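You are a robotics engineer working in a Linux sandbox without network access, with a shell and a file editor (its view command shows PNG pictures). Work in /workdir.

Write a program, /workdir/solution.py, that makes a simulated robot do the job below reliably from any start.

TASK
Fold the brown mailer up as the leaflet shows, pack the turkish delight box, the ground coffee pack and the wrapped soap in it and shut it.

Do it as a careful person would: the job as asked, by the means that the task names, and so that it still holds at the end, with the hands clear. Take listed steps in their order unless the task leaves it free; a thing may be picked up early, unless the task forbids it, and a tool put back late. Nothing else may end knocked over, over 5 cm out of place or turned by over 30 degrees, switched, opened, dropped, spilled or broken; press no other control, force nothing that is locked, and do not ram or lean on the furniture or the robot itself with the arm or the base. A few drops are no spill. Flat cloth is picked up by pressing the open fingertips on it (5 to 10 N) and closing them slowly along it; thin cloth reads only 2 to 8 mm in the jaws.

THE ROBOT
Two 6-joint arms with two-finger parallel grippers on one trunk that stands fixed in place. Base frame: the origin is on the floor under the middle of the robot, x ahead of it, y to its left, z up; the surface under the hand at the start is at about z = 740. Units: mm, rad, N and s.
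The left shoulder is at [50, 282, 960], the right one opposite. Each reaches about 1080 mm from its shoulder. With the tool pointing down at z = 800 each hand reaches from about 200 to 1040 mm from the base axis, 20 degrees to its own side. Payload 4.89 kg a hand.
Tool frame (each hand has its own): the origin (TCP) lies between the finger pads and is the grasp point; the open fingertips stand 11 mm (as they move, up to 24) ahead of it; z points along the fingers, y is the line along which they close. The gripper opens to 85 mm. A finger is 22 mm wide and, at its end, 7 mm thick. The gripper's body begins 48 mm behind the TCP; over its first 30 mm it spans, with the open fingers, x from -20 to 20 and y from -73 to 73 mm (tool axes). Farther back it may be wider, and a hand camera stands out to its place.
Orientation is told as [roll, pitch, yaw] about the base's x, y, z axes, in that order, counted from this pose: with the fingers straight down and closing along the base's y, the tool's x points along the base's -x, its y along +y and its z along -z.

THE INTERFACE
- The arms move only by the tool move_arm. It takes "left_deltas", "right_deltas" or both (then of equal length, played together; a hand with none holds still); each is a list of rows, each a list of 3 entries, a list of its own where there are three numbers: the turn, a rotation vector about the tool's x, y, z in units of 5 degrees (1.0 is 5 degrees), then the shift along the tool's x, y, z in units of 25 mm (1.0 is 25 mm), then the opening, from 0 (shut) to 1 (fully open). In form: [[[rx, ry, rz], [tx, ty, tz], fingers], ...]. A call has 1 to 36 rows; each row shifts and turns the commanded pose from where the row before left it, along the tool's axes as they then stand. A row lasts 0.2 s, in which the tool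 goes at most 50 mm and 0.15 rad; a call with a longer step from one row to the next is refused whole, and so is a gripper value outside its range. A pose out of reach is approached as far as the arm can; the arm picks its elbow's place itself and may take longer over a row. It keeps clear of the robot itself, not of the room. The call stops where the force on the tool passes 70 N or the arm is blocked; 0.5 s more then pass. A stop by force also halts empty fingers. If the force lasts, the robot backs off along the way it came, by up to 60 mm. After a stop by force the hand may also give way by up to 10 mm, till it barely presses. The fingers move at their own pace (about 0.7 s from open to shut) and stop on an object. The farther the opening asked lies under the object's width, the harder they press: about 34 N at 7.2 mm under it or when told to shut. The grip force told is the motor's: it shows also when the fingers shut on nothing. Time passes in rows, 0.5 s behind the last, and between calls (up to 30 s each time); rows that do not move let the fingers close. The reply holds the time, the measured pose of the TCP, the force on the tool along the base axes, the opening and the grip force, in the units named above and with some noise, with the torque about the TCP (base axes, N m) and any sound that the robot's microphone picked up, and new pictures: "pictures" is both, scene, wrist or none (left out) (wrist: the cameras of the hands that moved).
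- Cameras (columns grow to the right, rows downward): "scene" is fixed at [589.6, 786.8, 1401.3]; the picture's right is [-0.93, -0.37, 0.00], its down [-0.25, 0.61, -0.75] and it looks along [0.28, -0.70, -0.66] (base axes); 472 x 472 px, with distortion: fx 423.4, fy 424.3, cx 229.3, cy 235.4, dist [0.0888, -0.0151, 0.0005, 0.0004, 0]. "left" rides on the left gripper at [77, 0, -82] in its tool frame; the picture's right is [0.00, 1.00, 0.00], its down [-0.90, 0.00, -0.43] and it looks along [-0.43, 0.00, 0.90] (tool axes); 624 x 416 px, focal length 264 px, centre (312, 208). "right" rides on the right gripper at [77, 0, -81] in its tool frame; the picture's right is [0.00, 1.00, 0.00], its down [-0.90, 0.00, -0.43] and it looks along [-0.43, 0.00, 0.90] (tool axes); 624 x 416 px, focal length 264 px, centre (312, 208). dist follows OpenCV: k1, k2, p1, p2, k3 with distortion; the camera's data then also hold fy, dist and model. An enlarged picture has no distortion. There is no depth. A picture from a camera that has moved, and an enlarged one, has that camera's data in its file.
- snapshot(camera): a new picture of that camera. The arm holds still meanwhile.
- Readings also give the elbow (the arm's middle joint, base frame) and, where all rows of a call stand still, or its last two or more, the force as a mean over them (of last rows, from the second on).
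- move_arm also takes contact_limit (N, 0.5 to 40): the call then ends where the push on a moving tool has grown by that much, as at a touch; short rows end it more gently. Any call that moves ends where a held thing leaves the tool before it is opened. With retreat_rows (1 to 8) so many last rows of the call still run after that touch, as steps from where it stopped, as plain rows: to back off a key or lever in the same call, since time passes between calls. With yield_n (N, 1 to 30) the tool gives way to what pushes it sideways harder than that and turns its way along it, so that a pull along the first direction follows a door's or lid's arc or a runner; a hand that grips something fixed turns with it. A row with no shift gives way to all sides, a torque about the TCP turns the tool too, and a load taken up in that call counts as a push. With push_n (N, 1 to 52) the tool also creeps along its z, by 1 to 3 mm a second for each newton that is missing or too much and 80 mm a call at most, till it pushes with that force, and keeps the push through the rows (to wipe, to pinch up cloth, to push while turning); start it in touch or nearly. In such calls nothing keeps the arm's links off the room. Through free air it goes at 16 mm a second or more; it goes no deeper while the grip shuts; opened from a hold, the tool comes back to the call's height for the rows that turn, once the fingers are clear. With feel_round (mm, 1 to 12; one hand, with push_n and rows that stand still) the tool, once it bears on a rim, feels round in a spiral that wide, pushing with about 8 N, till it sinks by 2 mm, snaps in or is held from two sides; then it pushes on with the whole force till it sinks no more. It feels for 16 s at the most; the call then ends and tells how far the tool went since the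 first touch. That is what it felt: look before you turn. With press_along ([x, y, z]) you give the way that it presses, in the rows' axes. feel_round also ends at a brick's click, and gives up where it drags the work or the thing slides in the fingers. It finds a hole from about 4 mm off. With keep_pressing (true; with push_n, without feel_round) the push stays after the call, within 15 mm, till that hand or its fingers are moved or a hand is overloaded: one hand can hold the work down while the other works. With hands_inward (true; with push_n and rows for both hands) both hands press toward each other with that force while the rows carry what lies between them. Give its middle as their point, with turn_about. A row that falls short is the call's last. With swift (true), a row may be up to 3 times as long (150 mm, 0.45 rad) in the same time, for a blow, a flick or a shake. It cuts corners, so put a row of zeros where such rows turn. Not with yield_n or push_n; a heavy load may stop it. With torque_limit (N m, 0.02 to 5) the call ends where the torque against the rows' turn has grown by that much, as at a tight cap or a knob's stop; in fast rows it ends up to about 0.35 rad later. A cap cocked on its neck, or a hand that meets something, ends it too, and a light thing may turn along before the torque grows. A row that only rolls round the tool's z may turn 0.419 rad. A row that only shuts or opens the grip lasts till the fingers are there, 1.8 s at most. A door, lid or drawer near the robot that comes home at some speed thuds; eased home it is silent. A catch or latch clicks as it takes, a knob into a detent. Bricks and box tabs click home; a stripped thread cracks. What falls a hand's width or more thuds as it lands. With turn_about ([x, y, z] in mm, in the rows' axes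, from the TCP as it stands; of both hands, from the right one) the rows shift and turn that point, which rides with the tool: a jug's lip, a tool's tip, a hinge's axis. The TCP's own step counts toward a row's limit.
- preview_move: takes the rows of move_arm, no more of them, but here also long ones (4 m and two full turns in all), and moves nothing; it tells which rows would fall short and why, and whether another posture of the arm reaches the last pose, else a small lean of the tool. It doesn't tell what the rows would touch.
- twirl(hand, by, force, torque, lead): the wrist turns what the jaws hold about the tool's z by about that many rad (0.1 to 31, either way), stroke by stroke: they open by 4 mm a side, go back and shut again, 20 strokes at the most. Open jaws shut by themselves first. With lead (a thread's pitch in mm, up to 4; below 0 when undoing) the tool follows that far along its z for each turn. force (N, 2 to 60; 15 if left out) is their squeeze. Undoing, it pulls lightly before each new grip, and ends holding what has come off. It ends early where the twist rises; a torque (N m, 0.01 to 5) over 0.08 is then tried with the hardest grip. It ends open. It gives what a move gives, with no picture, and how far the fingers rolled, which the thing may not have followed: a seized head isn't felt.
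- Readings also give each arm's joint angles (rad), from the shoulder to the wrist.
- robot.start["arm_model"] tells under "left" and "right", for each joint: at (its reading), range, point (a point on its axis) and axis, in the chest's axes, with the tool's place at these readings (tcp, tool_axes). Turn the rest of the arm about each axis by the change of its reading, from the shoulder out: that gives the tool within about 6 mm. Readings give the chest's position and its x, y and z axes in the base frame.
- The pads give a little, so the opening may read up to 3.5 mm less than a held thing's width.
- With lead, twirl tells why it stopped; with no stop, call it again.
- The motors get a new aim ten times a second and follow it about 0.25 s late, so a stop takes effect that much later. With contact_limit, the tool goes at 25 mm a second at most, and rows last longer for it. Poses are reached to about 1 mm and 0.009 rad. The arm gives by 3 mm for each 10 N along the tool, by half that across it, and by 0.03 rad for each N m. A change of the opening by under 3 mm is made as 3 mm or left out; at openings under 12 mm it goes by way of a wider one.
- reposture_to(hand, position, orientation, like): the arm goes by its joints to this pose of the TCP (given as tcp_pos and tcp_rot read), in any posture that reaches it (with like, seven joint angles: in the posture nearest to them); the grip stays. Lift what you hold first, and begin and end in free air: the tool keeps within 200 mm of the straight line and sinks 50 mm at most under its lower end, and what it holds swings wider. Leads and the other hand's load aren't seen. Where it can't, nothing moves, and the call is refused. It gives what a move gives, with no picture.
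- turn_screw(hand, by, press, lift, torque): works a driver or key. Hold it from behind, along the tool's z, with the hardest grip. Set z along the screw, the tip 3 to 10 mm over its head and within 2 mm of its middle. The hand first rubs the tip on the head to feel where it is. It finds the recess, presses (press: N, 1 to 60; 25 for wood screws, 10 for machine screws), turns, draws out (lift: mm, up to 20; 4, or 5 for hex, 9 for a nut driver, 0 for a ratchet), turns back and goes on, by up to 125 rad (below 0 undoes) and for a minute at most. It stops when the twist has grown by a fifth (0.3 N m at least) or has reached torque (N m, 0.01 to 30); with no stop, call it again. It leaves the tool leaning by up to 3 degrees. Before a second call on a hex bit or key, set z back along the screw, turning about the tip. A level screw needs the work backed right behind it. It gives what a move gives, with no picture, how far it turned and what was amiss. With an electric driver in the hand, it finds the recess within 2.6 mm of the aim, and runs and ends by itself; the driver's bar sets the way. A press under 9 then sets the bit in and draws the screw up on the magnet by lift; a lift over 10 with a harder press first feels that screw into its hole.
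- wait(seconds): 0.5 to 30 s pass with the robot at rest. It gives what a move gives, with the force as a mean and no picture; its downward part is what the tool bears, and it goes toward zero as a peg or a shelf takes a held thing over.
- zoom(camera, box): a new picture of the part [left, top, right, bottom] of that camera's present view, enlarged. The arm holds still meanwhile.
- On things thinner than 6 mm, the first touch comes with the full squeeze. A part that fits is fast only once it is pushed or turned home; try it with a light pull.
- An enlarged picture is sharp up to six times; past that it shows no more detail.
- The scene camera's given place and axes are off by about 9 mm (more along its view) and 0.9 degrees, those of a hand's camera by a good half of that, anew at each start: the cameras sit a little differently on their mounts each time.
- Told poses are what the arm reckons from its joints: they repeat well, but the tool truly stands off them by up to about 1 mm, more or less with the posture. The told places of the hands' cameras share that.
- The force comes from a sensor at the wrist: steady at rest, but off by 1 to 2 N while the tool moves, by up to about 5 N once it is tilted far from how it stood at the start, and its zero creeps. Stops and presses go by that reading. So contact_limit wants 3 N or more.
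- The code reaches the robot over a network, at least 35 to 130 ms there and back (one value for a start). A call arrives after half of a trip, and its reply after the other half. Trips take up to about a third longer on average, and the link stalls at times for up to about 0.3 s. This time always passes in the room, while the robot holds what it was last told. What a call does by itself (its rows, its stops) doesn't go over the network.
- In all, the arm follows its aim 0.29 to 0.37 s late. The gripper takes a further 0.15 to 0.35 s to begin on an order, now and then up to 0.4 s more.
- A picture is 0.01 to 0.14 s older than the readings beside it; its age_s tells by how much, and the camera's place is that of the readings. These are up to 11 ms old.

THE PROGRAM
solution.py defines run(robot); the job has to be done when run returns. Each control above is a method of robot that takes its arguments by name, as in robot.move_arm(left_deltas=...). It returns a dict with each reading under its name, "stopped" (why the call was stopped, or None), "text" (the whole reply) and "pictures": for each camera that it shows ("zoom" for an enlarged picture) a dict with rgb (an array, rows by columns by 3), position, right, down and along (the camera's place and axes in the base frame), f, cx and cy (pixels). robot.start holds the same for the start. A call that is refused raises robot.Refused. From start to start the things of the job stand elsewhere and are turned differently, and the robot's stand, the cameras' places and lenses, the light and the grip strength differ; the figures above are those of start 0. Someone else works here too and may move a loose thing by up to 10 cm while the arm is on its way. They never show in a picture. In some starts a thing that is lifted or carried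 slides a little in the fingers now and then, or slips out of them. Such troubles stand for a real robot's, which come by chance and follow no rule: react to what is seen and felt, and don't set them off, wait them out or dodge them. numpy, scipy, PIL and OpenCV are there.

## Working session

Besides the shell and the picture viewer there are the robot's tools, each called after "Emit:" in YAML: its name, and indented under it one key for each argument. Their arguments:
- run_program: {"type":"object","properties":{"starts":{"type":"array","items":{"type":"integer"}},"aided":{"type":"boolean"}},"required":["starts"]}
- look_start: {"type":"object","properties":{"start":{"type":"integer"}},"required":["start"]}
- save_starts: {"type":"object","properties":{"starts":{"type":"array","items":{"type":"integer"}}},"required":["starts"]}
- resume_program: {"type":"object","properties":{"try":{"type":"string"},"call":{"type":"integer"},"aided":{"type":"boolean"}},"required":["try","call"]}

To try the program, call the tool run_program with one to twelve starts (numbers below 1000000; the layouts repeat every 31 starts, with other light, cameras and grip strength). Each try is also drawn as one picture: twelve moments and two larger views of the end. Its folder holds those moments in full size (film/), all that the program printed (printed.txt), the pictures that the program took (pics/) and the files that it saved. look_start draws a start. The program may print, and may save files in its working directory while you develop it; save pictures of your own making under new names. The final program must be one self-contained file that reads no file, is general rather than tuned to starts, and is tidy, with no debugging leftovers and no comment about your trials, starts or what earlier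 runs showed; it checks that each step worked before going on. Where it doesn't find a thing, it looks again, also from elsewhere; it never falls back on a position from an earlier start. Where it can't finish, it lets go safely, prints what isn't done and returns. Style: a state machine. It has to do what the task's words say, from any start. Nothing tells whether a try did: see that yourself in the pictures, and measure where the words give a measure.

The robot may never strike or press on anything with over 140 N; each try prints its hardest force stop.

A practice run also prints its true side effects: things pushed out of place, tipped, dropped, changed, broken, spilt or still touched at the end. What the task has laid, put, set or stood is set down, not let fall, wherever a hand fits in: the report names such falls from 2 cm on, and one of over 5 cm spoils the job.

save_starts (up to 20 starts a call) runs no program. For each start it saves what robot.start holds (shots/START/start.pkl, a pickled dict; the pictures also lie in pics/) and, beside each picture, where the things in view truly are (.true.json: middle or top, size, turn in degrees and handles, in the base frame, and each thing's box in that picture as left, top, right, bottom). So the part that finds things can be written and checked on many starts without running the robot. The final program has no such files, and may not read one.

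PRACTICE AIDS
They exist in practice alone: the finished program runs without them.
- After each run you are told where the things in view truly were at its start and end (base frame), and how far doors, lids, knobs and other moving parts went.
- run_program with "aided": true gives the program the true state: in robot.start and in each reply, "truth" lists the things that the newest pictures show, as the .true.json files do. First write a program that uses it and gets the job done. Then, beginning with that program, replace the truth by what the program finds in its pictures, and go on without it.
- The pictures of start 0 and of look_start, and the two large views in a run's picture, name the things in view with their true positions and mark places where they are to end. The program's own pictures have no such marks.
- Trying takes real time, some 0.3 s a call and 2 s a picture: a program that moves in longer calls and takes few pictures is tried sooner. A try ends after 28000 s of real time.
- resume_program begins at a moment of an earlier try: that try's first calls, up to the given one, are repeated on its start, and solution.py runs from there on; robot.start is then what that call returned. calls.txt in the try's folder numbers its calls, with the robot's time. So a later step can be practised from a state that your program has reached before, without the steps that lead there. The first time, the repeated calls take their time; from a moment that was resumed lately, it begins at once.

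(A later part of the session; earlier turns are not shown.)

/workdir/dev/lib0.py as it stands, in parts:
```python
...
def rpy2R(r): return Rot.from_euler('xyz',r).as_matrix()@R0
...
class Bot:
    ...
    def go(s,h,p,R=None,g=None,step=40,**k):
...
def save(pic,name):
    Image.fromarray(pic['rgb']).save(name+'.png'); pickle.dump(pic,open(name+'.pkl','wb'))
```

Emit:
run_program:
  starts: [0]
  aided: true

```text
start 0: the program ran to its end; ended at 9 s after 13 calls; force stops 0; side effects: none; picture: runs/003_start0/film.png
truly, at the start (base frame, mm): brown mailer middle [773.0, 206.0, 741.0], turned -81.0 degrees; turkish delight box middle [710.0, -120.0, 755.0], turned -90.0 degrees; brown mailer inside top [777.0, 207.0, 743.0], turned -81.0 degrees; ground coffee pack middle [775.0, -215.0, 754.0], turned -90.0 degrees; wrapped soap middle [835.0, -115.0, 754.0], turned -90.0 degrees; brown mailer front wall middle [682.0, 192.0, 741.0], turned to 0.0 degrees (shut 90.0, open 0.0); brown mailer left front ear middle [664.0, 313.0, 741.0], turned to -0.0 degrees (shut 90.0, open 0.0); brown mailer left outer wall middle [753.0, 335.0, 741.0], turned to 0.0 degrees (shut 90.0, open 0.0); brown mailer left wall top middle [748.0, 369.0, 741.0], turned to 0.0 degrees (shut 90.0, open 0.0); cream goods tray middle [770.0, -165.0, 747.0], turned -90.0 degrees; brown mailer right front ear middle [701.0, 71.0, 741.0], turned to -0.0 degrees (shut 90.0, open 0.0); brown mailer left inner wall middle [742.0, 403.0, 741.0], turned to 0.0 degrees (shut 90.0, open 0.0); brown mailer back wall middle [865.0, 220.0, 741.0], turned to -0.0 degrees (shut 90.0, open 0.0); brown mailer right outer wall middle [793.0, 78.0, 741.0], turned to 0.0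 degrees (shut 90.0, open 0.0); brown mailer left back ear middle [845.0, 341.0, 741.0], turned to 0.0 degrees (shut 90.0, open 0.0); brown mailer right wall top middle [799.0, 43.0, 741.0], turned to 0.0 degrees (shut 90.0, open 0.0)
truly, at the end (base frame, mm): brown mailer middle [773.0, 206.0, 741.0], turned -81.0 degrees; turkish delight box middle [710.0, -120.0, 755.0], turned -90.0 degrees; brown mailer inside top [777.0, 207.0, 743.0], turned -81.0 degrees; ground coffee pack middle [775.0, -215.0, 754.0], turned -90.0 degrees; wrapped soap middle [835.0, -115.0, 754.0], turned -90.0 degrees; brown mailer front wall middle [682.0, 192.0, 741.0], turned to 0.0 degrees (shut 90.0, open 0.0); brown mailer back wall middle [865.0, 220.0, 741.0], turned to -0.0 degrees (shut 90.0, open 0.0); brown mailer right outer wall middle [793.0, 78.0, 741.0], turned to 0.0 degrees (shut 90.0, open 0.0); brown mailer left outer wall middle [753.0, 335.0, 741.0], turned to 0.0 degrees (shut 90.0, open 0.0); brown mailer right front ear middle [701.0, 71.0, 741.0], turned to -0.0 degrees (shut 90.0, open 0.0); brown mailer left front ear middle [664.0, 313.0, 741.0], turned to -0.0 degrees (shut 90.0, open 0.0); brown mailer right back ear middle [883.0, 99.0, 741.0], turned to 0.0 degrees (shut 90.0, open 0.0); brown mailer right wall top middle [799.0, 43.0, 741.0], turned to 0.0 degrees (shut 90.0, open 0.0); brown mailer left back ear middle [845.0, 341.0, 741.0], turned to 0.0 degrees (shut 90.0, open 0.0); brown mailer left wall top middle [748.0, 369.0, 741.0], turned to 0.0 degrees (shut 90.0, open 0.0); brown mailer right inner wall middle [804.0, 9.0, 741.0], turned to 0.0 degrees (shut 90.0, open 0.0)
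truly, parts that move: brown mailer front wall turns from 90 (shut) to 0 (open) degrees: 0 at the start, 0 to 0 on the way, 0 at the end; brown mailer left front ear turns from 90 (shut) to 0 (open) degrees: -0 at the start, -0 to -0 on the way, -0 at the end; brown mailer left outer wall turns from 90 (shut) to 0 (open) degrees: 0 at the start, 0 to 0 on the way, 0 at the end; brown mailer left wall top turns from 90 (shut) to 0 (open) degrees: 0 at the start, 0 to 0 on the way, 0 at the end; brown mailer right front ear turns from 90 (shut) to 0 (open) degrees: -0 at the start, -0 to -0 on the way, -0 at the end; brown mailer left inner wall turns from 90 (shut) to 0 (open) degrees: 0 at the start, 0 to 0 on the way, 0 at the end; brown mailer back wall turns from 90 (shut) to 0 (open) degrees: -0 at the start, -0 to -0 on the way, -0 at the end; brown mailer right outer wall turns from 90 (shut) to 0 (open) degrees: 0 at the start, 0 to 0 on the way, 0 at the end
115.0, 754.0], 'size': [60.0, 42.0, 20.0], 'yaw': -90.0, 'tilt': 0, 'foot_top_z': [744.0, 764.0]}, {'name': 'brown mailer back wall', 'centre': [865.0, 220.0, 741.0], 'moves': 'turns', 'axis': [0.15, -0.99, 0.0], 'pivot': [834.0, 216.0, 741.0], 'now': -0.0, 'shut_open': [90.0, 0.0]}, {'name': 'brown mailer lid', 'centre': [955.0, 235.0, 741.0], 'moves': 'turns', 'axis': [0.15, -0.99, 0.0], 'pivot': [896.0, 225.0, 741.0], 'now': -0.0, 'shut_open': [90.0, 0.0]}, {'name': 'brown mailer right back ear', 'centre': [883.0, 99.0, 741.0], 'handles': [[882.0, 77.0, 741.0]], 'moves': 'turns', 'axis': [-0.99, -0.15, 0.0], 'pivot': [880.0, 127.0, 741.0], 'now': 0.0, 'shut_open': [90.0, 0.0]}, {'name': 'brown mailer right lid wing', 'centre': [973.0, 126.0, 741.0], 'handles': [[990.0, 105.0, 741.0]], 'moves': 'turns', 'axis':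 [-0.99, -0.15, 0.0], 'pivot': [967.0, 148.0, 741.0], 'now': 0.0, 'shut_open': [90.0, 0.0]}, {'name': 'cream goods tray', 'centre': [770.0, -165.0, 747.0], 'size': [260.0, 250.0, 14.0], 'yaw': -90.0, 'tilt': 0, 'foot_top_z': [740.0, 754.0]}, {'name': 'brown mailer left lid wing', 'centre': [939.0, 344.0, 741.0], 'handles': [[948.0, 368.0, 741.0]], 'moves': 'turns', 'axis': [0.99, 0.15, 0.0], 'pivot': [940.0, 320.0, 741.0], 'now': 0.0, 'shut_open': [90.0, 0.0]}, {'name': 'brown mailer tuck flap', 'centre': [1042.0, 248.0, 741.0], 'handles': [[1062.0, 251.0, 741.0]], 'moves': 'turns', 'axis': [0.15, -0.99, 0.0], 'pivot': [1014.0, 244.0, 741.0], 'now': -0.0, 'shut_open': [90.0, 0.0]}, {'name': 'brown mailer left back ear', 'centre': [845.0, 341.0, 741.0], 'handles': [[838.0, 362.0, 741.0]], 'moves': 'turns', 'axis': [0.99, 0.15, 0.0], 'pivot': [851.0, 314.0, 741.0], 'now': 0.0, 'shut_open': [90.0, 0.0]}, {'name': 'brown mailer right outer wall', 'centre': [793.0, 78.0, 741.0], 'moves': 'turns', 'axis': [-0.99, -0.15, 0.0], 'pivot': [788.0, 109.0, 741.0], 'now': 0.0, 'shut_open': [90.0, 0.0]}, {'name': 'brown mailer right wall top', 'centre': [799.0, 43.0, 741.0], 'moves': 'turns', 'axis': [-0.99, -0.15, 0.0], 'pivot': [798.0, 47.0, 741.0], 'now': 0.0, 'shut_open': [90.0, 0.0]}, {'name': 'brown mailer left outer wall', 'centre': [753.0, 335.0, 741.0], 'moves': 'turns', 'axis': [0.99, 0.15, 0.0], 'pivot': [758.0, 303.0, 741.0], 'now': 0.0, 'shut_open': [90.0, 0.0]}]
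left goal [760. 200. 860.] err [-0.2  0.1  0.4] [ 0.  -0.2  0.2] F [0.2, -0.3, 0.1] w 85.3 None
left goal [760. 200. 860.] err [-0.3  0.3  0. ] [ 0.  -0.1  0.1] F [0.3, 0.0, 0.4] w 0.0 None
```

```bash
cd /workdir; ls runs/003_start0 runs/003_start0/*/; cat runs/003_start0/calls.txt; cut -c1-400 runs/003_start0/printed.txt | head -70
```

```text
runs/003_start0:
calls.txt
film
film.png
pics
printed.txt
solution.py

runs/003_start0/film/:
00_0s.png
01_0s.png
02_6s.png
03_6s.png
04_6s.png
05_6s.png
06_8s.png
07_8s.png
08_8s.png
09_8s.png
10_9s.png
11_9s.png

runs/003_start0/pics/:
000_left.json
000_left.png
000_right.json
000_right.png
000_scene.json
000_scene.png
002_left.json
002_left.png
003_zoom.json
003_zoom.png
005_left.json
005_left.png
006_zoom.json
006_zoom.png
009_left.json
009_left.png
011_left.json
011_left.png
012_scene.json
012_scene.png
013_zoom.json
013_zoom.png
014_zoom.json
014_zoom.png
1 2.0 s move_arm
2 2.1 s snapshot
3 2.2 s zoom
4 4.0 s move_arm
5 4.2 s snapshot
6 4.3 s zoom
7 6.1 s move_arm
8 6.2 s snapshot
9 8.2 s move_arm
10 8.4 s snapshot
11 8.5 s snapshot
12 8.6 s zoom
13 8.8 s zoom
['brown mailer', 'turkish delight box', 'brown mailer inside', 'ground coffee pack', 'wrapped soap', 'brown mailer front wall', 'brown mailer left front ear', 'brown mailer left outer wall', 'brown mailer left wall top', 'cream goods tray', 'brown mailer right front ear', 'brown mailer left inner wall', 'brown mailer back wall', 'brown mailer right outer wall', 'brown mailer left back ear', 'brown
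left goal [ 850.  200. 1000.] err [-0.4  0.4 -0.3] [-0.1  0.2  0.1] F [-0.5, -1.3, 0.4] w 85.3 None
taken
2.08 times; it has an f, cx and cy of its own
(416, 624, 3)
left goal [ 900.  200. 1000.] err [-0.3  0.   0.2] [ 0.  -0.2  0.1] F [-0.2, 0.2, 0.3] w 85.3 None
[{'name': 'brown mailer', 'centre': [773.0, 206.0, 741.0], 'size': [196.0, 123.0, 3.0], 'yaw': -81.0, 'tilt': 0, 'foot_top_z': [740.0, 743.0]}, {'name': 'turkish delight box', 'centre': [710.0, -120.0, 755.0], 'size': [85.0, 52.0, 22.0], 'yaw': -90.0, 'tilt': 0, 'foot_top_z': [744.0, 766.0]}, {'name': 'brown mailer inside', 'top': [777.0, 207.0, 743.0], 'size': [152.0, 96.0], 'yaw': -81.0}, {'name
left goal [760. 200. 860.] err [-0.2  0.1  0.4] [ 0.  -0.2  0.2] F [0.2, -0.3, 0.1] w 85.3 None
left goal [760. 200. 860.] err [-0.3  0.3  0. ] [ 0.  -0.1  0.1] F [0.3, 0.0, 0.4] w 0.0 None
```

View /workdir/runs/003_start0/film.png

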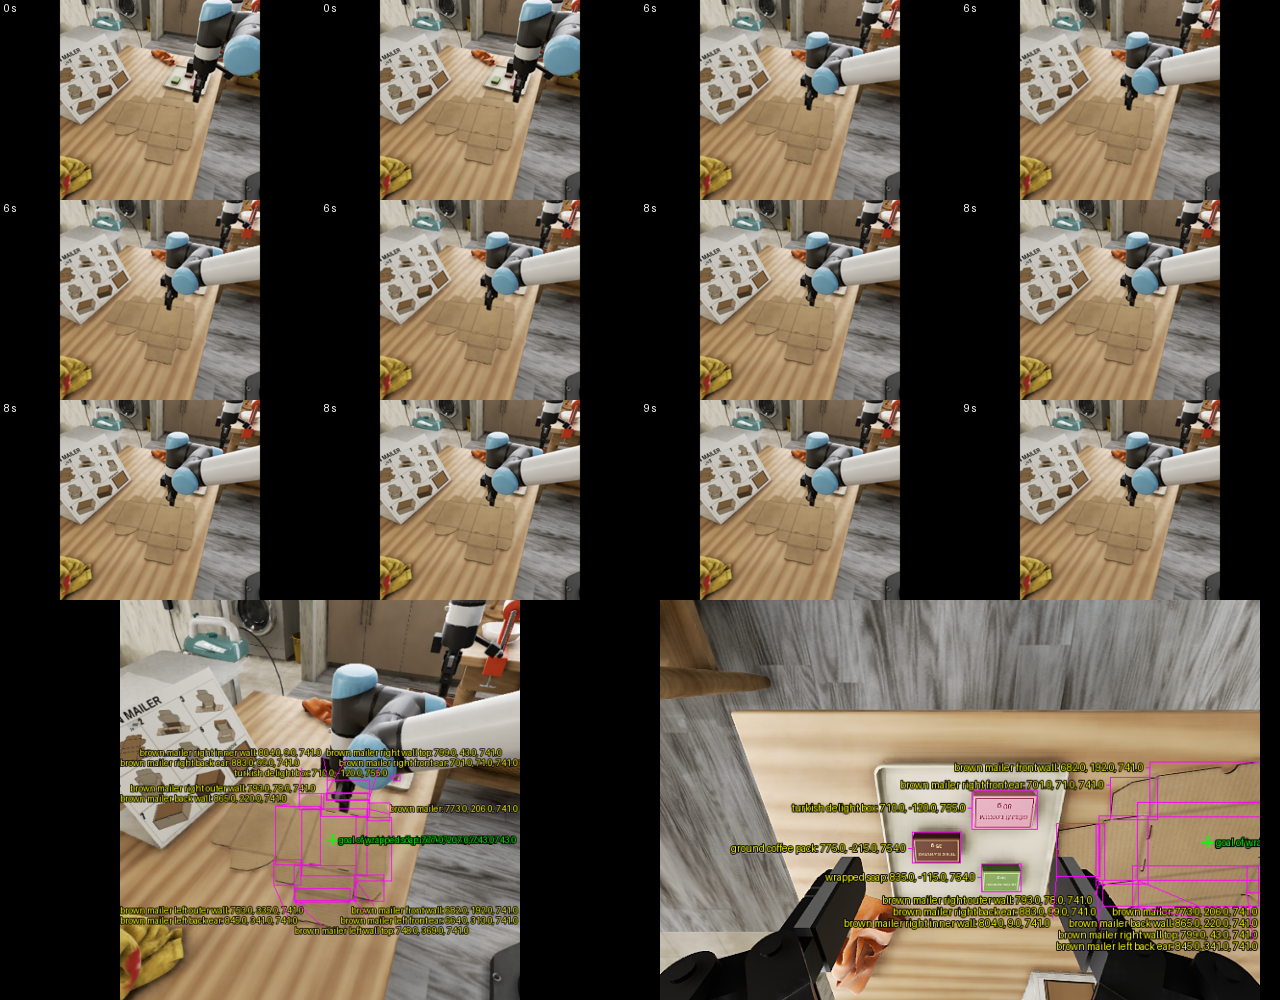

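```bash
cd /workdir; cat > dev/mont.py <<'E'
import sys,glob,numpy as np,cv2
from PIL import Image
# usage: mont.py out cols scale files...
out,c,sc=sys.argv[1],int(sys.argv[2]),float(sys.argv[3]); fs=sys.argv[4:]
ims=[np.array(Image.open(f).convert('RGB')) for f in fs]
H=max(i.shape[0] for i in ims);W=max(i.shape[1] for i in ims)
o=[]
for f,i in zip(fs,ims):
    z=np.zeros((H,W,3),np.uint8); z[:i.shape[0],:i.shape[1]]=i
    z=cv2.resize(z,None,fx=sc,fy=sc,interpolation=cv2.INTER_AREA if sc<1 else cv2.INTER_CUBIC)
    cv2.putText(z,f.split('/')[-1][:-4],(3,14),0,0.5,(255,0,255),1); o.append(z)
while len(o)%c:o.append(o[0]*0)
Image.fromarray(np.vstack([np.hstack(o[i:i+c]) for i in range(0,len(o),c)])).save(out)
E
cd runs/003_start0/pics; python3 /workdir/dev/mont.py /workdir/m.png 3 1 002_left.png 003_zoom.png 005_left.png 006_zoom.png 009_left.png 011_left.png 013_zoom.png 014_zoom.png
```

```text
(no output)
```

View /workdir/m.png

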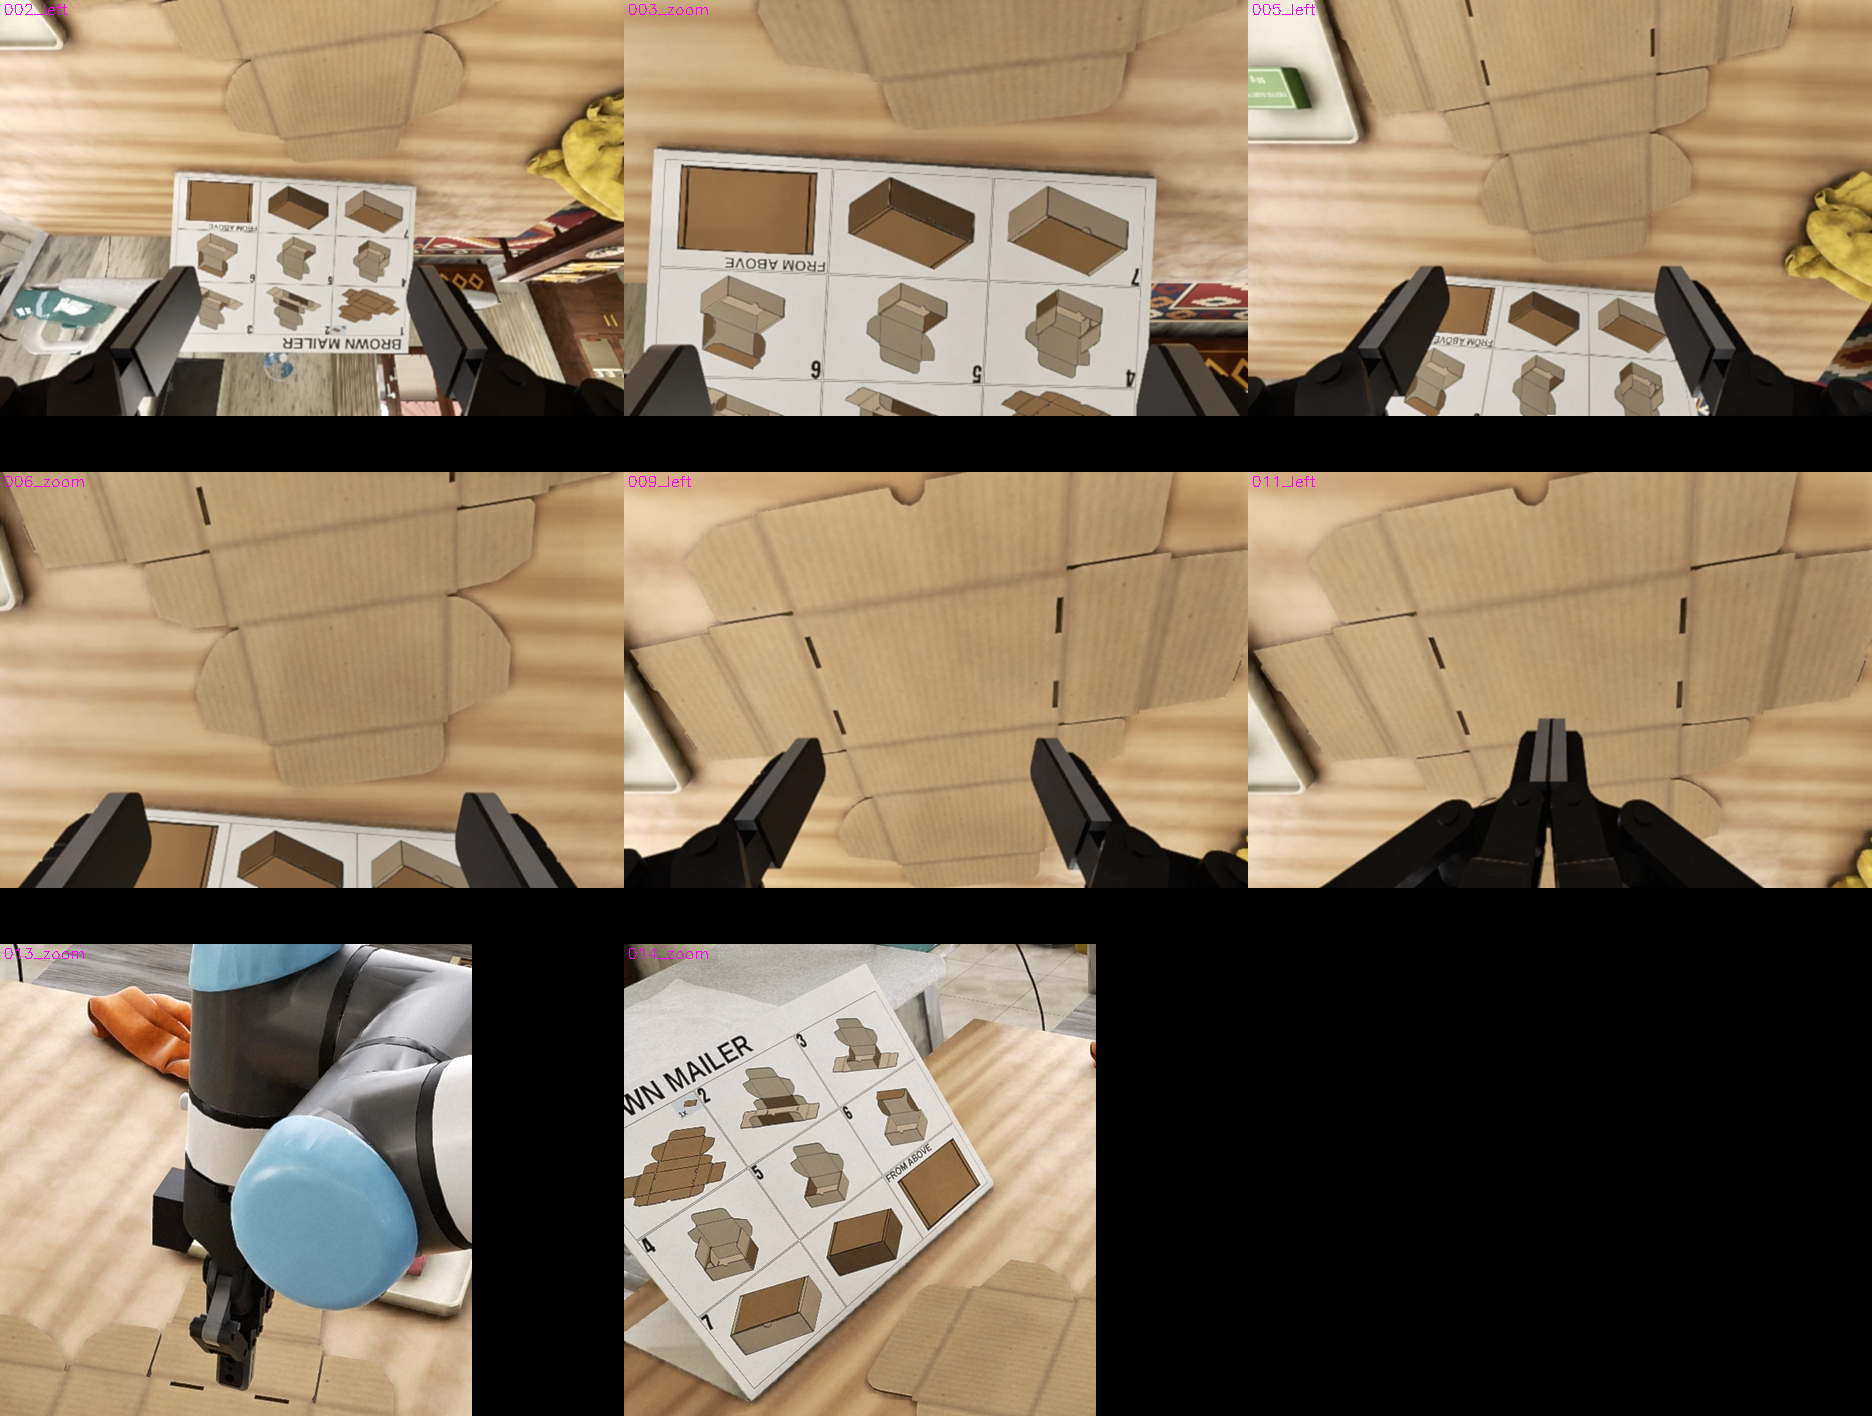

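```bash
cd /workdir; cat dev/lib0.py > solution.py; cat >> solution.py <<'E'
def run(robot):
    b=Bot(robot)
    b.go('left',[850,200,1000],rpy2R([0,-0.6,0]))
    for y in (310,260,205):
        for x in (370,295,218):
            robot.zoom(camera='left',box=[x-45,y-30,x+45,y+30])
    # straight-down camera
    for (x,y) in [(700,100),(700,320),(800,60),(780,360),(900,130),(880,330),(1000,240),(780,210)]:
        b.go('left',[x-36+0,y,880],rpy2R([0,0.4445,0]))
        robot.snapshot(camera='left')
    b.go('left',[800,220,1050],rpy2R([0,0.4445,0]))
    robot.snapshot(camera='left')
    b.go('left',[800,220,950],rpy2R([0,0,0]))
    for k in range(3):
        b.go('left',[800,220,900],rpy2R([0,0,-0.4+k*0.78]),g=[0,0,1][k])
        robot.zoom(camera='scene',box=[130,30,330,230])
E
```

```text
(no output)
```

Emit:
run_program:
  starts: [0]

```text
start 0: the program ran to its end; ended at 31 s after 35 calls; force stops 0; side effects: none; picture: runs/004_start0/film.png
truly, at the start (base frame, mm): brown mailer middle [773.0, 206.0, 741.0], turned -81.0 degrees; turkish delight box middle [710.0, -120.0, 755.0], turned -90.0 degrees; brown mailer inside top [777.0, 207.0, 743.0], turned -81.0 degrees; ground coffee pack middle [775.0, -215.0, 754.0], turned -90.0 degrees; wrapped soap middle [835.0, -115.0, 754.0], turned -90.0 degrees; brown mailer front wall middle [682.0, 192.0, 741.0], turned to 0.0 degrees (shut 90.0, open 0.0); brown mailer left front ear middle [664.0, 313.0, 741.0], turned to -0.0 degrees (shut 90.0, open 0.0); brown mailer left outer wall middle [753.0, 335.0, 741.0], turned to 0.0 degrees (shut 90.0, open 0.0); brown mailer left wall top middle [748.0, 369.0, 741.0], turned to 0.0 degrees (shut 90.0, open 0.0); cream goods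 tray middle [770.0, -165.0, 747.0], turned -90.0 degrees; brown mailer right front ear middle [701.0, 71.0, 741.0], turned to -0.0 degrees (shut 90.0, open 0.0); brown mailer left inner wall middle [742.0, 403.0, 741.0], turned to 0.0 degrees (shut 90.0, open 0.0); brown mailer back wall middle [865.0, 220.0, 741.0], turned to -0.0 degrees (shut 90.0, open 0.0); brown mailer right outer wall middle [793.0, 78.0, 741.0], turned to 0.0 degrees (shut 90.0, open 0.0); brown mailer left back ear middle [845.0, 341.0, 741.0], turned to 0.0 degrees (shut 90.0, open 0.0); brown mailer right wall top middle [799.0, 43.0, 741.0], turned to 0.0 degrees (shut 90.0, open 0.0)
truly, at the end (base frame, mm): brown mailer middle [773.0, 206.0, 741.0], turned -81.0 degrees; turkish delight box middle [710.0, -120.0, 755.0], turned -90.0 degrees; brown mailer inside top [777.0, 207.0, 743.0], turned -81.0 degrees; ground coffee pack middle [775.0, -215.0, 754.0], turned -90.0 degrees; wrapped soap middle [835.0, -115.0, 754.0], turned -90.0 degrees; brown mailer left front ear middle [664.0, 313.0, 741.0], turned to -0.0 degrees (shut 90.0, open 0.0); brown mailer left wall top middle [748.0, 369.0, 741.0], turned to 0.0 degrees (shut 90.0, open 0.0); brown mailer left outer wall middle [753.0, 335.0, 741.0], turned to 0.0 degrees (shut 90.0, open 0.0); brown mailer left inner wall middle [742.0, 403.0, 741.0], turned to 0.0 degrees (shut 90.0, open 0.0); brown mailer front wall middle [682.0, 192.0, 741.0], turned to 0.0 degrees (shut 90.0, open 0.0); brown mailer left back ear middle [845.0, 341.0, 741.0], turned to 0.0 degrees (shut 90.0, open 0.0); brown mailer back wall middle [865.0, 220.0, 741.0], turned to -0.0 degrees (shut 90.0, open 0.0); cream goods tray middle [770.0, -165.0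, 747.0], turned -90.0 degrees; brown mailer left lid wing middle [939.0, 344.0, 741.0], turned to 0.0 degrees (shut 90.0, open 0.0); brown mailer right front ear middle [701.0, 71.0, 741.0], turned to -0.0 degrees (shut 90.0, open 0.0); brown mailer right outer wall middle [793.0, 78.0, 741.0], turned to 0.0 degrees (shut 90.0, open 0.0)
truly, parts that move: brown mailer front wall turns from 90 (shut) to 0 (open) degrees: 0 at the start, 0 to 0 on the way, 0 at the end; brown mailer left front ear turns from 90 (shut) to 0 (open) degrees: -0 at the start, -0 to -0 on the way, -0 at the end; brown mailer left outer wall turns from 90 (shut) to 0 (open) degrees: 0 at the start, 0 to 0 on the way, 0 at the end; brown mailer left wall top turns from 90 (shut) to 0 (open) degrees: 0 at the start, 0 to 0 on the way, 0 at the end; brown mailer right front ear turns from 90 (shut) to 0 (open) degrees: -0 at the start, -0 to -0 on the way, -0 at the end; brown mailer left inner wall turns from 90 (shut) to 0 (open) degrees: 0 at the start, 0 to 0 on the way, 0 at the end; brown mailer back wall turns from 90 (shut) to 0 (open) degrees: -0 at the start, -0 to -0 on the way, -0 at the end; brown mailer right outer wall turns from 90 (shut) to 0 (open) degrees: 0 at the start, 0 to 0 on the way, 0 at the end
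left goal [ 850.  200. 1000.] err [-0.4  0.4 -0.3] [-0.1  0.2  0.1] F [-0.5, -1.3, 0.4] w 85.3 None
left goal [664. 100. 880.] err [-0.6  0.3  0.1] [ 0.3 -0.1  0.1] F [1.4, 1.0, -0.8] w 85.3 None
left goal [664. 320. 880.] err [-0.4  0.2 -0.1] [-0.   0.   0.2] F [1.1, 1.0, -0.7] w 85.3 None
left goal [764.  60. 880.] err [-0.6  0.6 -0.5] [ 0.3 -0.1  0. ] F [0.8, 0.8, 0.0] w 85.3 None
left goal [744. 360. 880.] err [-1.   1.1 -1. ] [-0.   0.   0.2] F [0.0, 0.4, -0.5] w 85.3 None
left goal [864. 130. 880.] err [-37.1  68.3  -0.6] [ 0.2 -0.4  0.2] F [0.8, 1.0, 0.1] w 85.3 None
left goal [844. 330. 880.] err [-37.8  69.4  -0.6] [-0.3 -0.3  0.2] F [0.6, 0.4, -0.7] w 85.3 None
left goal [964. 240. 880.] err [-110.2  122.9   -0.8] [-0.1 -0.6  0. ] F [0.3, 0.6, -0.5] w 85.3 None
left goal [744. 210. 880.] err [-111.1  123.5   -2.6] [-0.1 -0.4  0.2] F [1.4, 0.6, -0.9] w 85.3 None
left goal [ 800.  220. 1050.] err [-112.2  123.8   -2.2] [-0.1 -0.4  0.2] F [0.1, 0.7, -0.7] w 85.3 None
left goal [800. 220. 950.] err [-111.2  123.8   -2. ] [-0.2 -0.3  0.2] F [0.2, 0.7, 0.0] w 85.3 None
left goal [800. 220. 900.] err [-111.1  123.5   -2.2] [-0.3 -0.4  0.2] F [0.5, 0.5, -0.4] w 0.0 None
left goal [800. 220. 900.] err [-111.2  123.3   -2. ] [ 0.2 -0.5 -0.1] F [0.7, 0.4, 0.3] w 0.0 None
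left goal [800. 220. 900.] err [-111.2  123.3   -2. ] [ 0.1 -0.5 -0.1] F [-0.4, -0.3, -0.6] w 84.8 None
```

```bash
cd /workdir/runs/004_start0/pics; ls *.png | tr '\n' ' '; python3 - <<'E'
from PIL import Image
import glob,numpy as np
fs=sorted(glob.glob('*zoom.png'))[:9]
ims=[np.array(Image.open(f))[::-1,::-1] for f in fs]
Image.fromarray(np.vstack([np.hstack(ims[i:i+3]) for i in (0,3,6)])).save('/workdir/m.png')
E
```

```text
000_left.png 000_right.png 000_scene.png 002_zoom.png 003_zoom.png 004_zoom.png 005_zoom.png 006_zoom.png 007_zoom.png 008_zoom.png 009_zoom.png 010_zoom.png 013_left.png 015_left.png 017_left.png 020_left.png 022_left.png 024_left.png 027_left.png 029_left.png 031_left.png 035_zoom.png 037_zoom.png 040_zoom.png 
```

View /workdir/m.png

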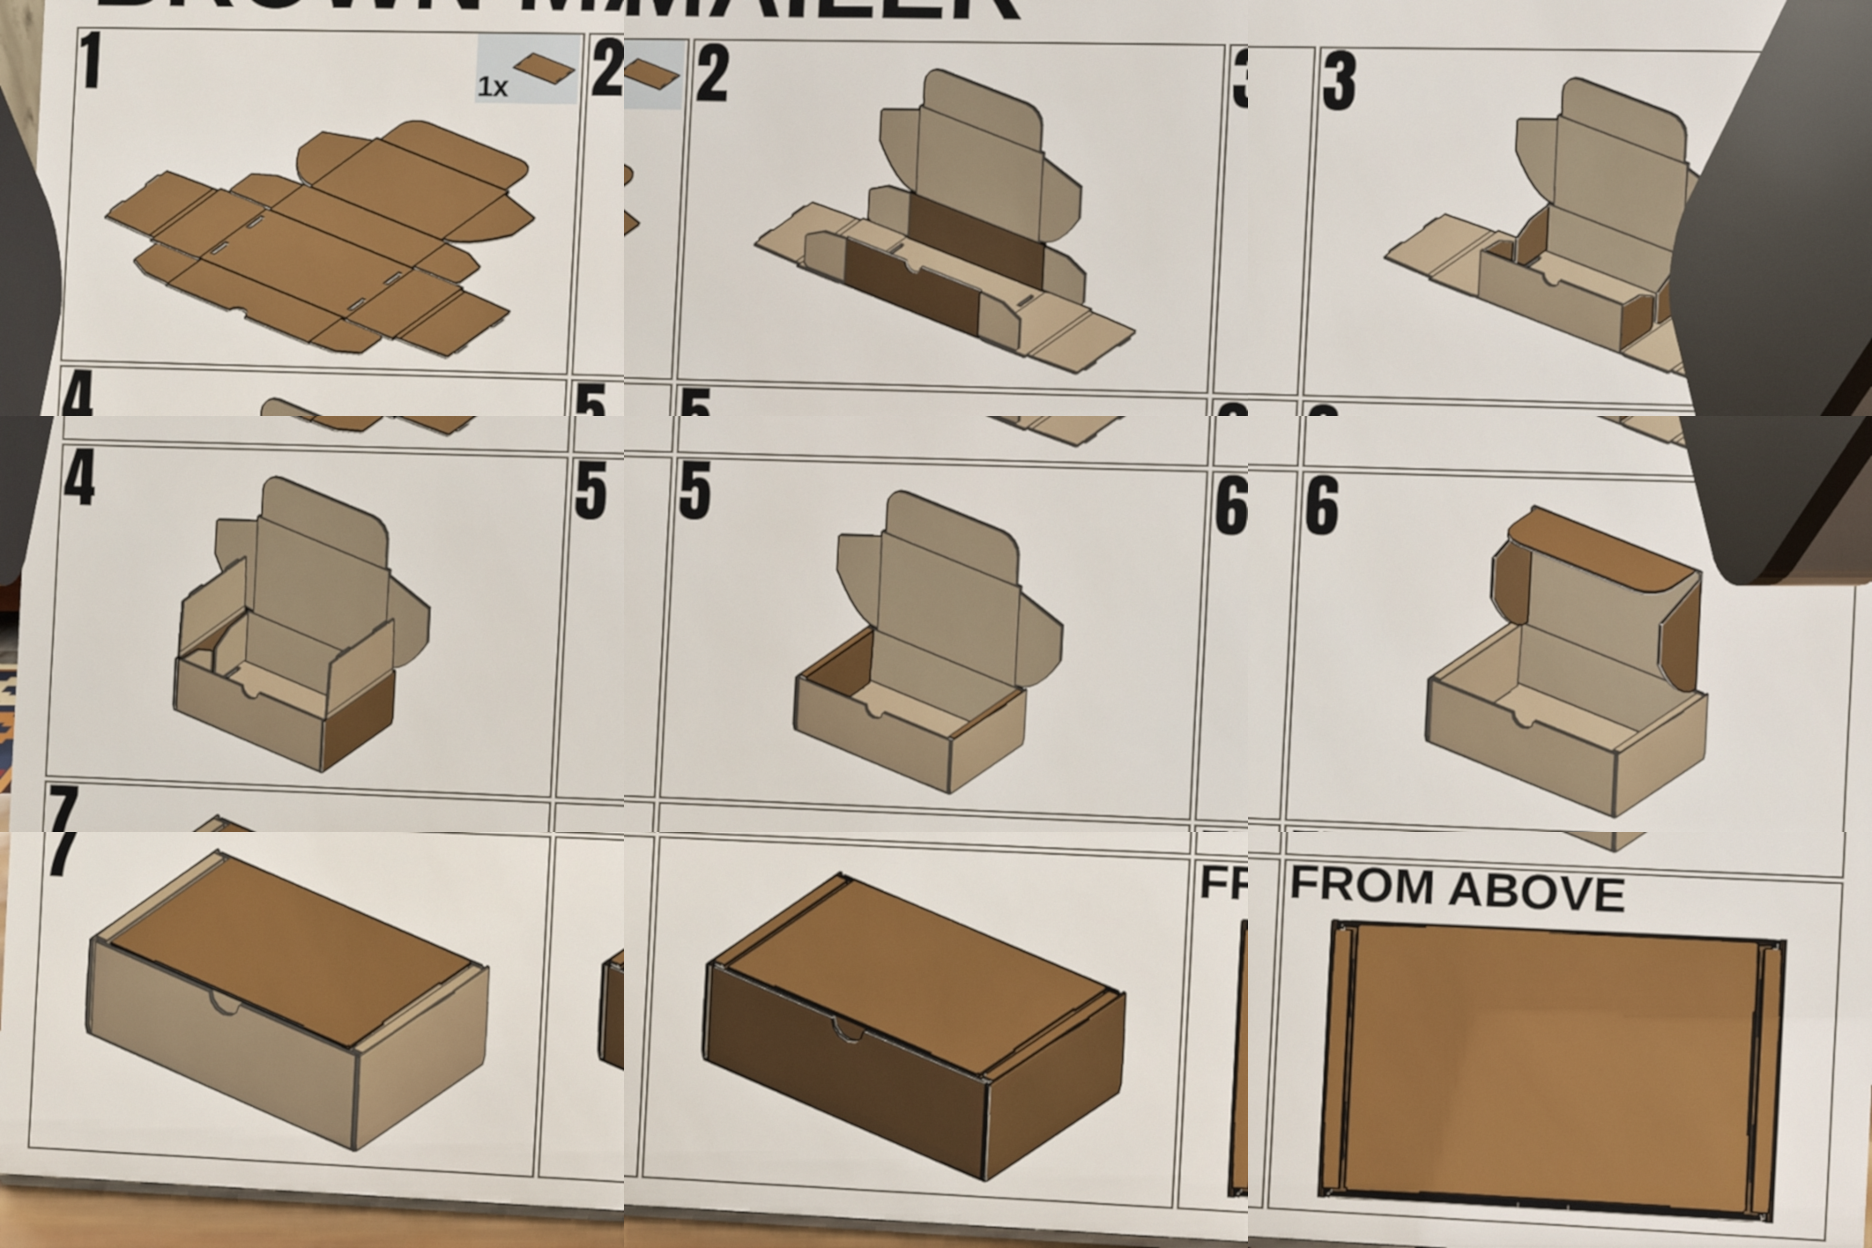

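```bash
cd /workdir; pip list 2>/dev/null | head -30; python3 - <<'E'
import json,glob,numpy as np,cv2
from PIL import Image
acc={}
for s in range(31):
    seen={}
    for f in sorted(glob.glob(f'shots/{s}/pics/*.true.json')):
        for t in json.load(open(f))['things']: seen.setdefault(t['name'],t)
    c=np.array(seen['brown mailer']['centre'][:2])
    a=np.array(seen['brown mailer left outer wall']['pivot'][:2])-np.array(seen['brown mailer right outer wall']['pivot'][:2]) if 'brown mailer right outer wall' in seen and 'brown mailer left outer wall' in seen else None
    if a is None: continue
    th=np.arctan2(a[1],a[0])-np.pi/2
    if s==0: th0=th
    R=np.array([[np.cos(th),np.sin(th)],[-np.sin(th),np.cos(th)]])
    for k,v in seen.items():
        if 'pivot' in v: acc.setdefault(k,[]).append(np.r_[R@(v['pivot'][:2]-c),R@(v['centre'][:2]-c)])
for k,v in acc.items(): print(k,len(v),np.mean(v,0).round(1),np.std(v,0).round(1))
print(np.degrees(th0))
def rect(f,c,th,z=743,S=2.5,ext=(-140,320,-250,250)):
    j=json.load(open(f[:-4]+'.json')); im=np.array(Image.open(f).convert('RGB'))
    xs=np.arange(ext[1],ext[0],-1/S); ys=np.arange(ext[3],ext[2],-1/S)
    X,Y=np.meshgrid(xs,ys,indexing='ij')
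    P=np.stack([c[0]+X*np.cos(th)-Y*np.sin(th),c[1]+X*np.sin(th)+Y*np.cos(th),X*0+z],-1)-j['position']
    d=P@j['along']
    o=cv2.remap(im,(j['cx']+j['f']*(P@j['right'])/d-.5).astype('f4'),(j['cy']+j['f']*(P@j['down'])/d-.5).astype('f4'),cv2.INTER_CUBIC)
    for x in range(-100,301,50):
        r=int((ext[1]-x)*S); o[r,::6]=(0,0,255); cv2.putText(o,str(x),(0,r),0,.5,(0,0,255))
    for y in range(-200,201,50):
        r=int((ext[3]-y)*S); o[::6,r]=(0,0,255); cv2.putText(o,str(y),(r,12),0,.5,(0,0,255))
    return o
a=rect('runs/003_start0/pics/011_left.png',(773,206),th0)
b=rect('runs/003_start0/pics/006_zoom.png',(773,206),th0)
a[:int(230*2.5)]=b[:int(230*2.5)]
Image.fromarray(a).save('m.png')
E
```

```text
brown mailer front wall 27 [-61.5   0.1 -92.8   0.2] [0.4 0.4 0.5 0.4]
brown mailer left front ear 27 [-93.8  95.  -91.8 122.5] [0.5 0.4 0.5 0.4]
brown mailer left outer wall 27 [  0.   98.5   0.  130.2] [0.4 0.4 0.5 0.4]
brown mailer left wall top 26 [-0.000e+00  1.616e+02 -1.000e-01  1.650e+02] [0.5 0.4 0.6 0.4]
brown mailer right front ear 25 [ -93.7  -94.7  -91.7 -122.2] [0.3 0.4 0.3 0.4]
brown mailer left inner wall 26 [-1.000e-01  1.682e+02  0.000e+00  1.993e+02] [0.6 0.3 0.7 0.5]
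brown mailer back wall 24 [61.4  0.3 93.2  0.2] [0.3 0.5 0.4 0.4]
brown mailer right outer wall 27 [   0.   -98.1   -0.  -129.7] [0.4 0.4 0.4 0.4]
brown mailer left back ear 21 [ 93.6  95.1  91.6 122.7] [0.4 0.5 0.4 0.4]
brown mailer right wall top 15 [ 0.000e+00 -1.611e+02  1.000e-01 -1.647e+02] [0.5 0.3 0.5 0.4]
brown mailer right inner wall 11 [ 1.000e-01 -1.677e+02  0.000e+00 -1.990e+02] [0.4 0.4 0.6 0.3]
brown mailer left lid wing 5 [182.8  87.3 185.3 110.9] [0.2 0.4 0.3 0.4]
brown mailer lid 2 [124.6   0.2 184.    0.4] [0.2 0.1 0.  0.2]
brown mailer right back ear 1 [  94.5  -94.    92.4 -121.2] [0. 0. 0. 0.]
8.790543182813956
```

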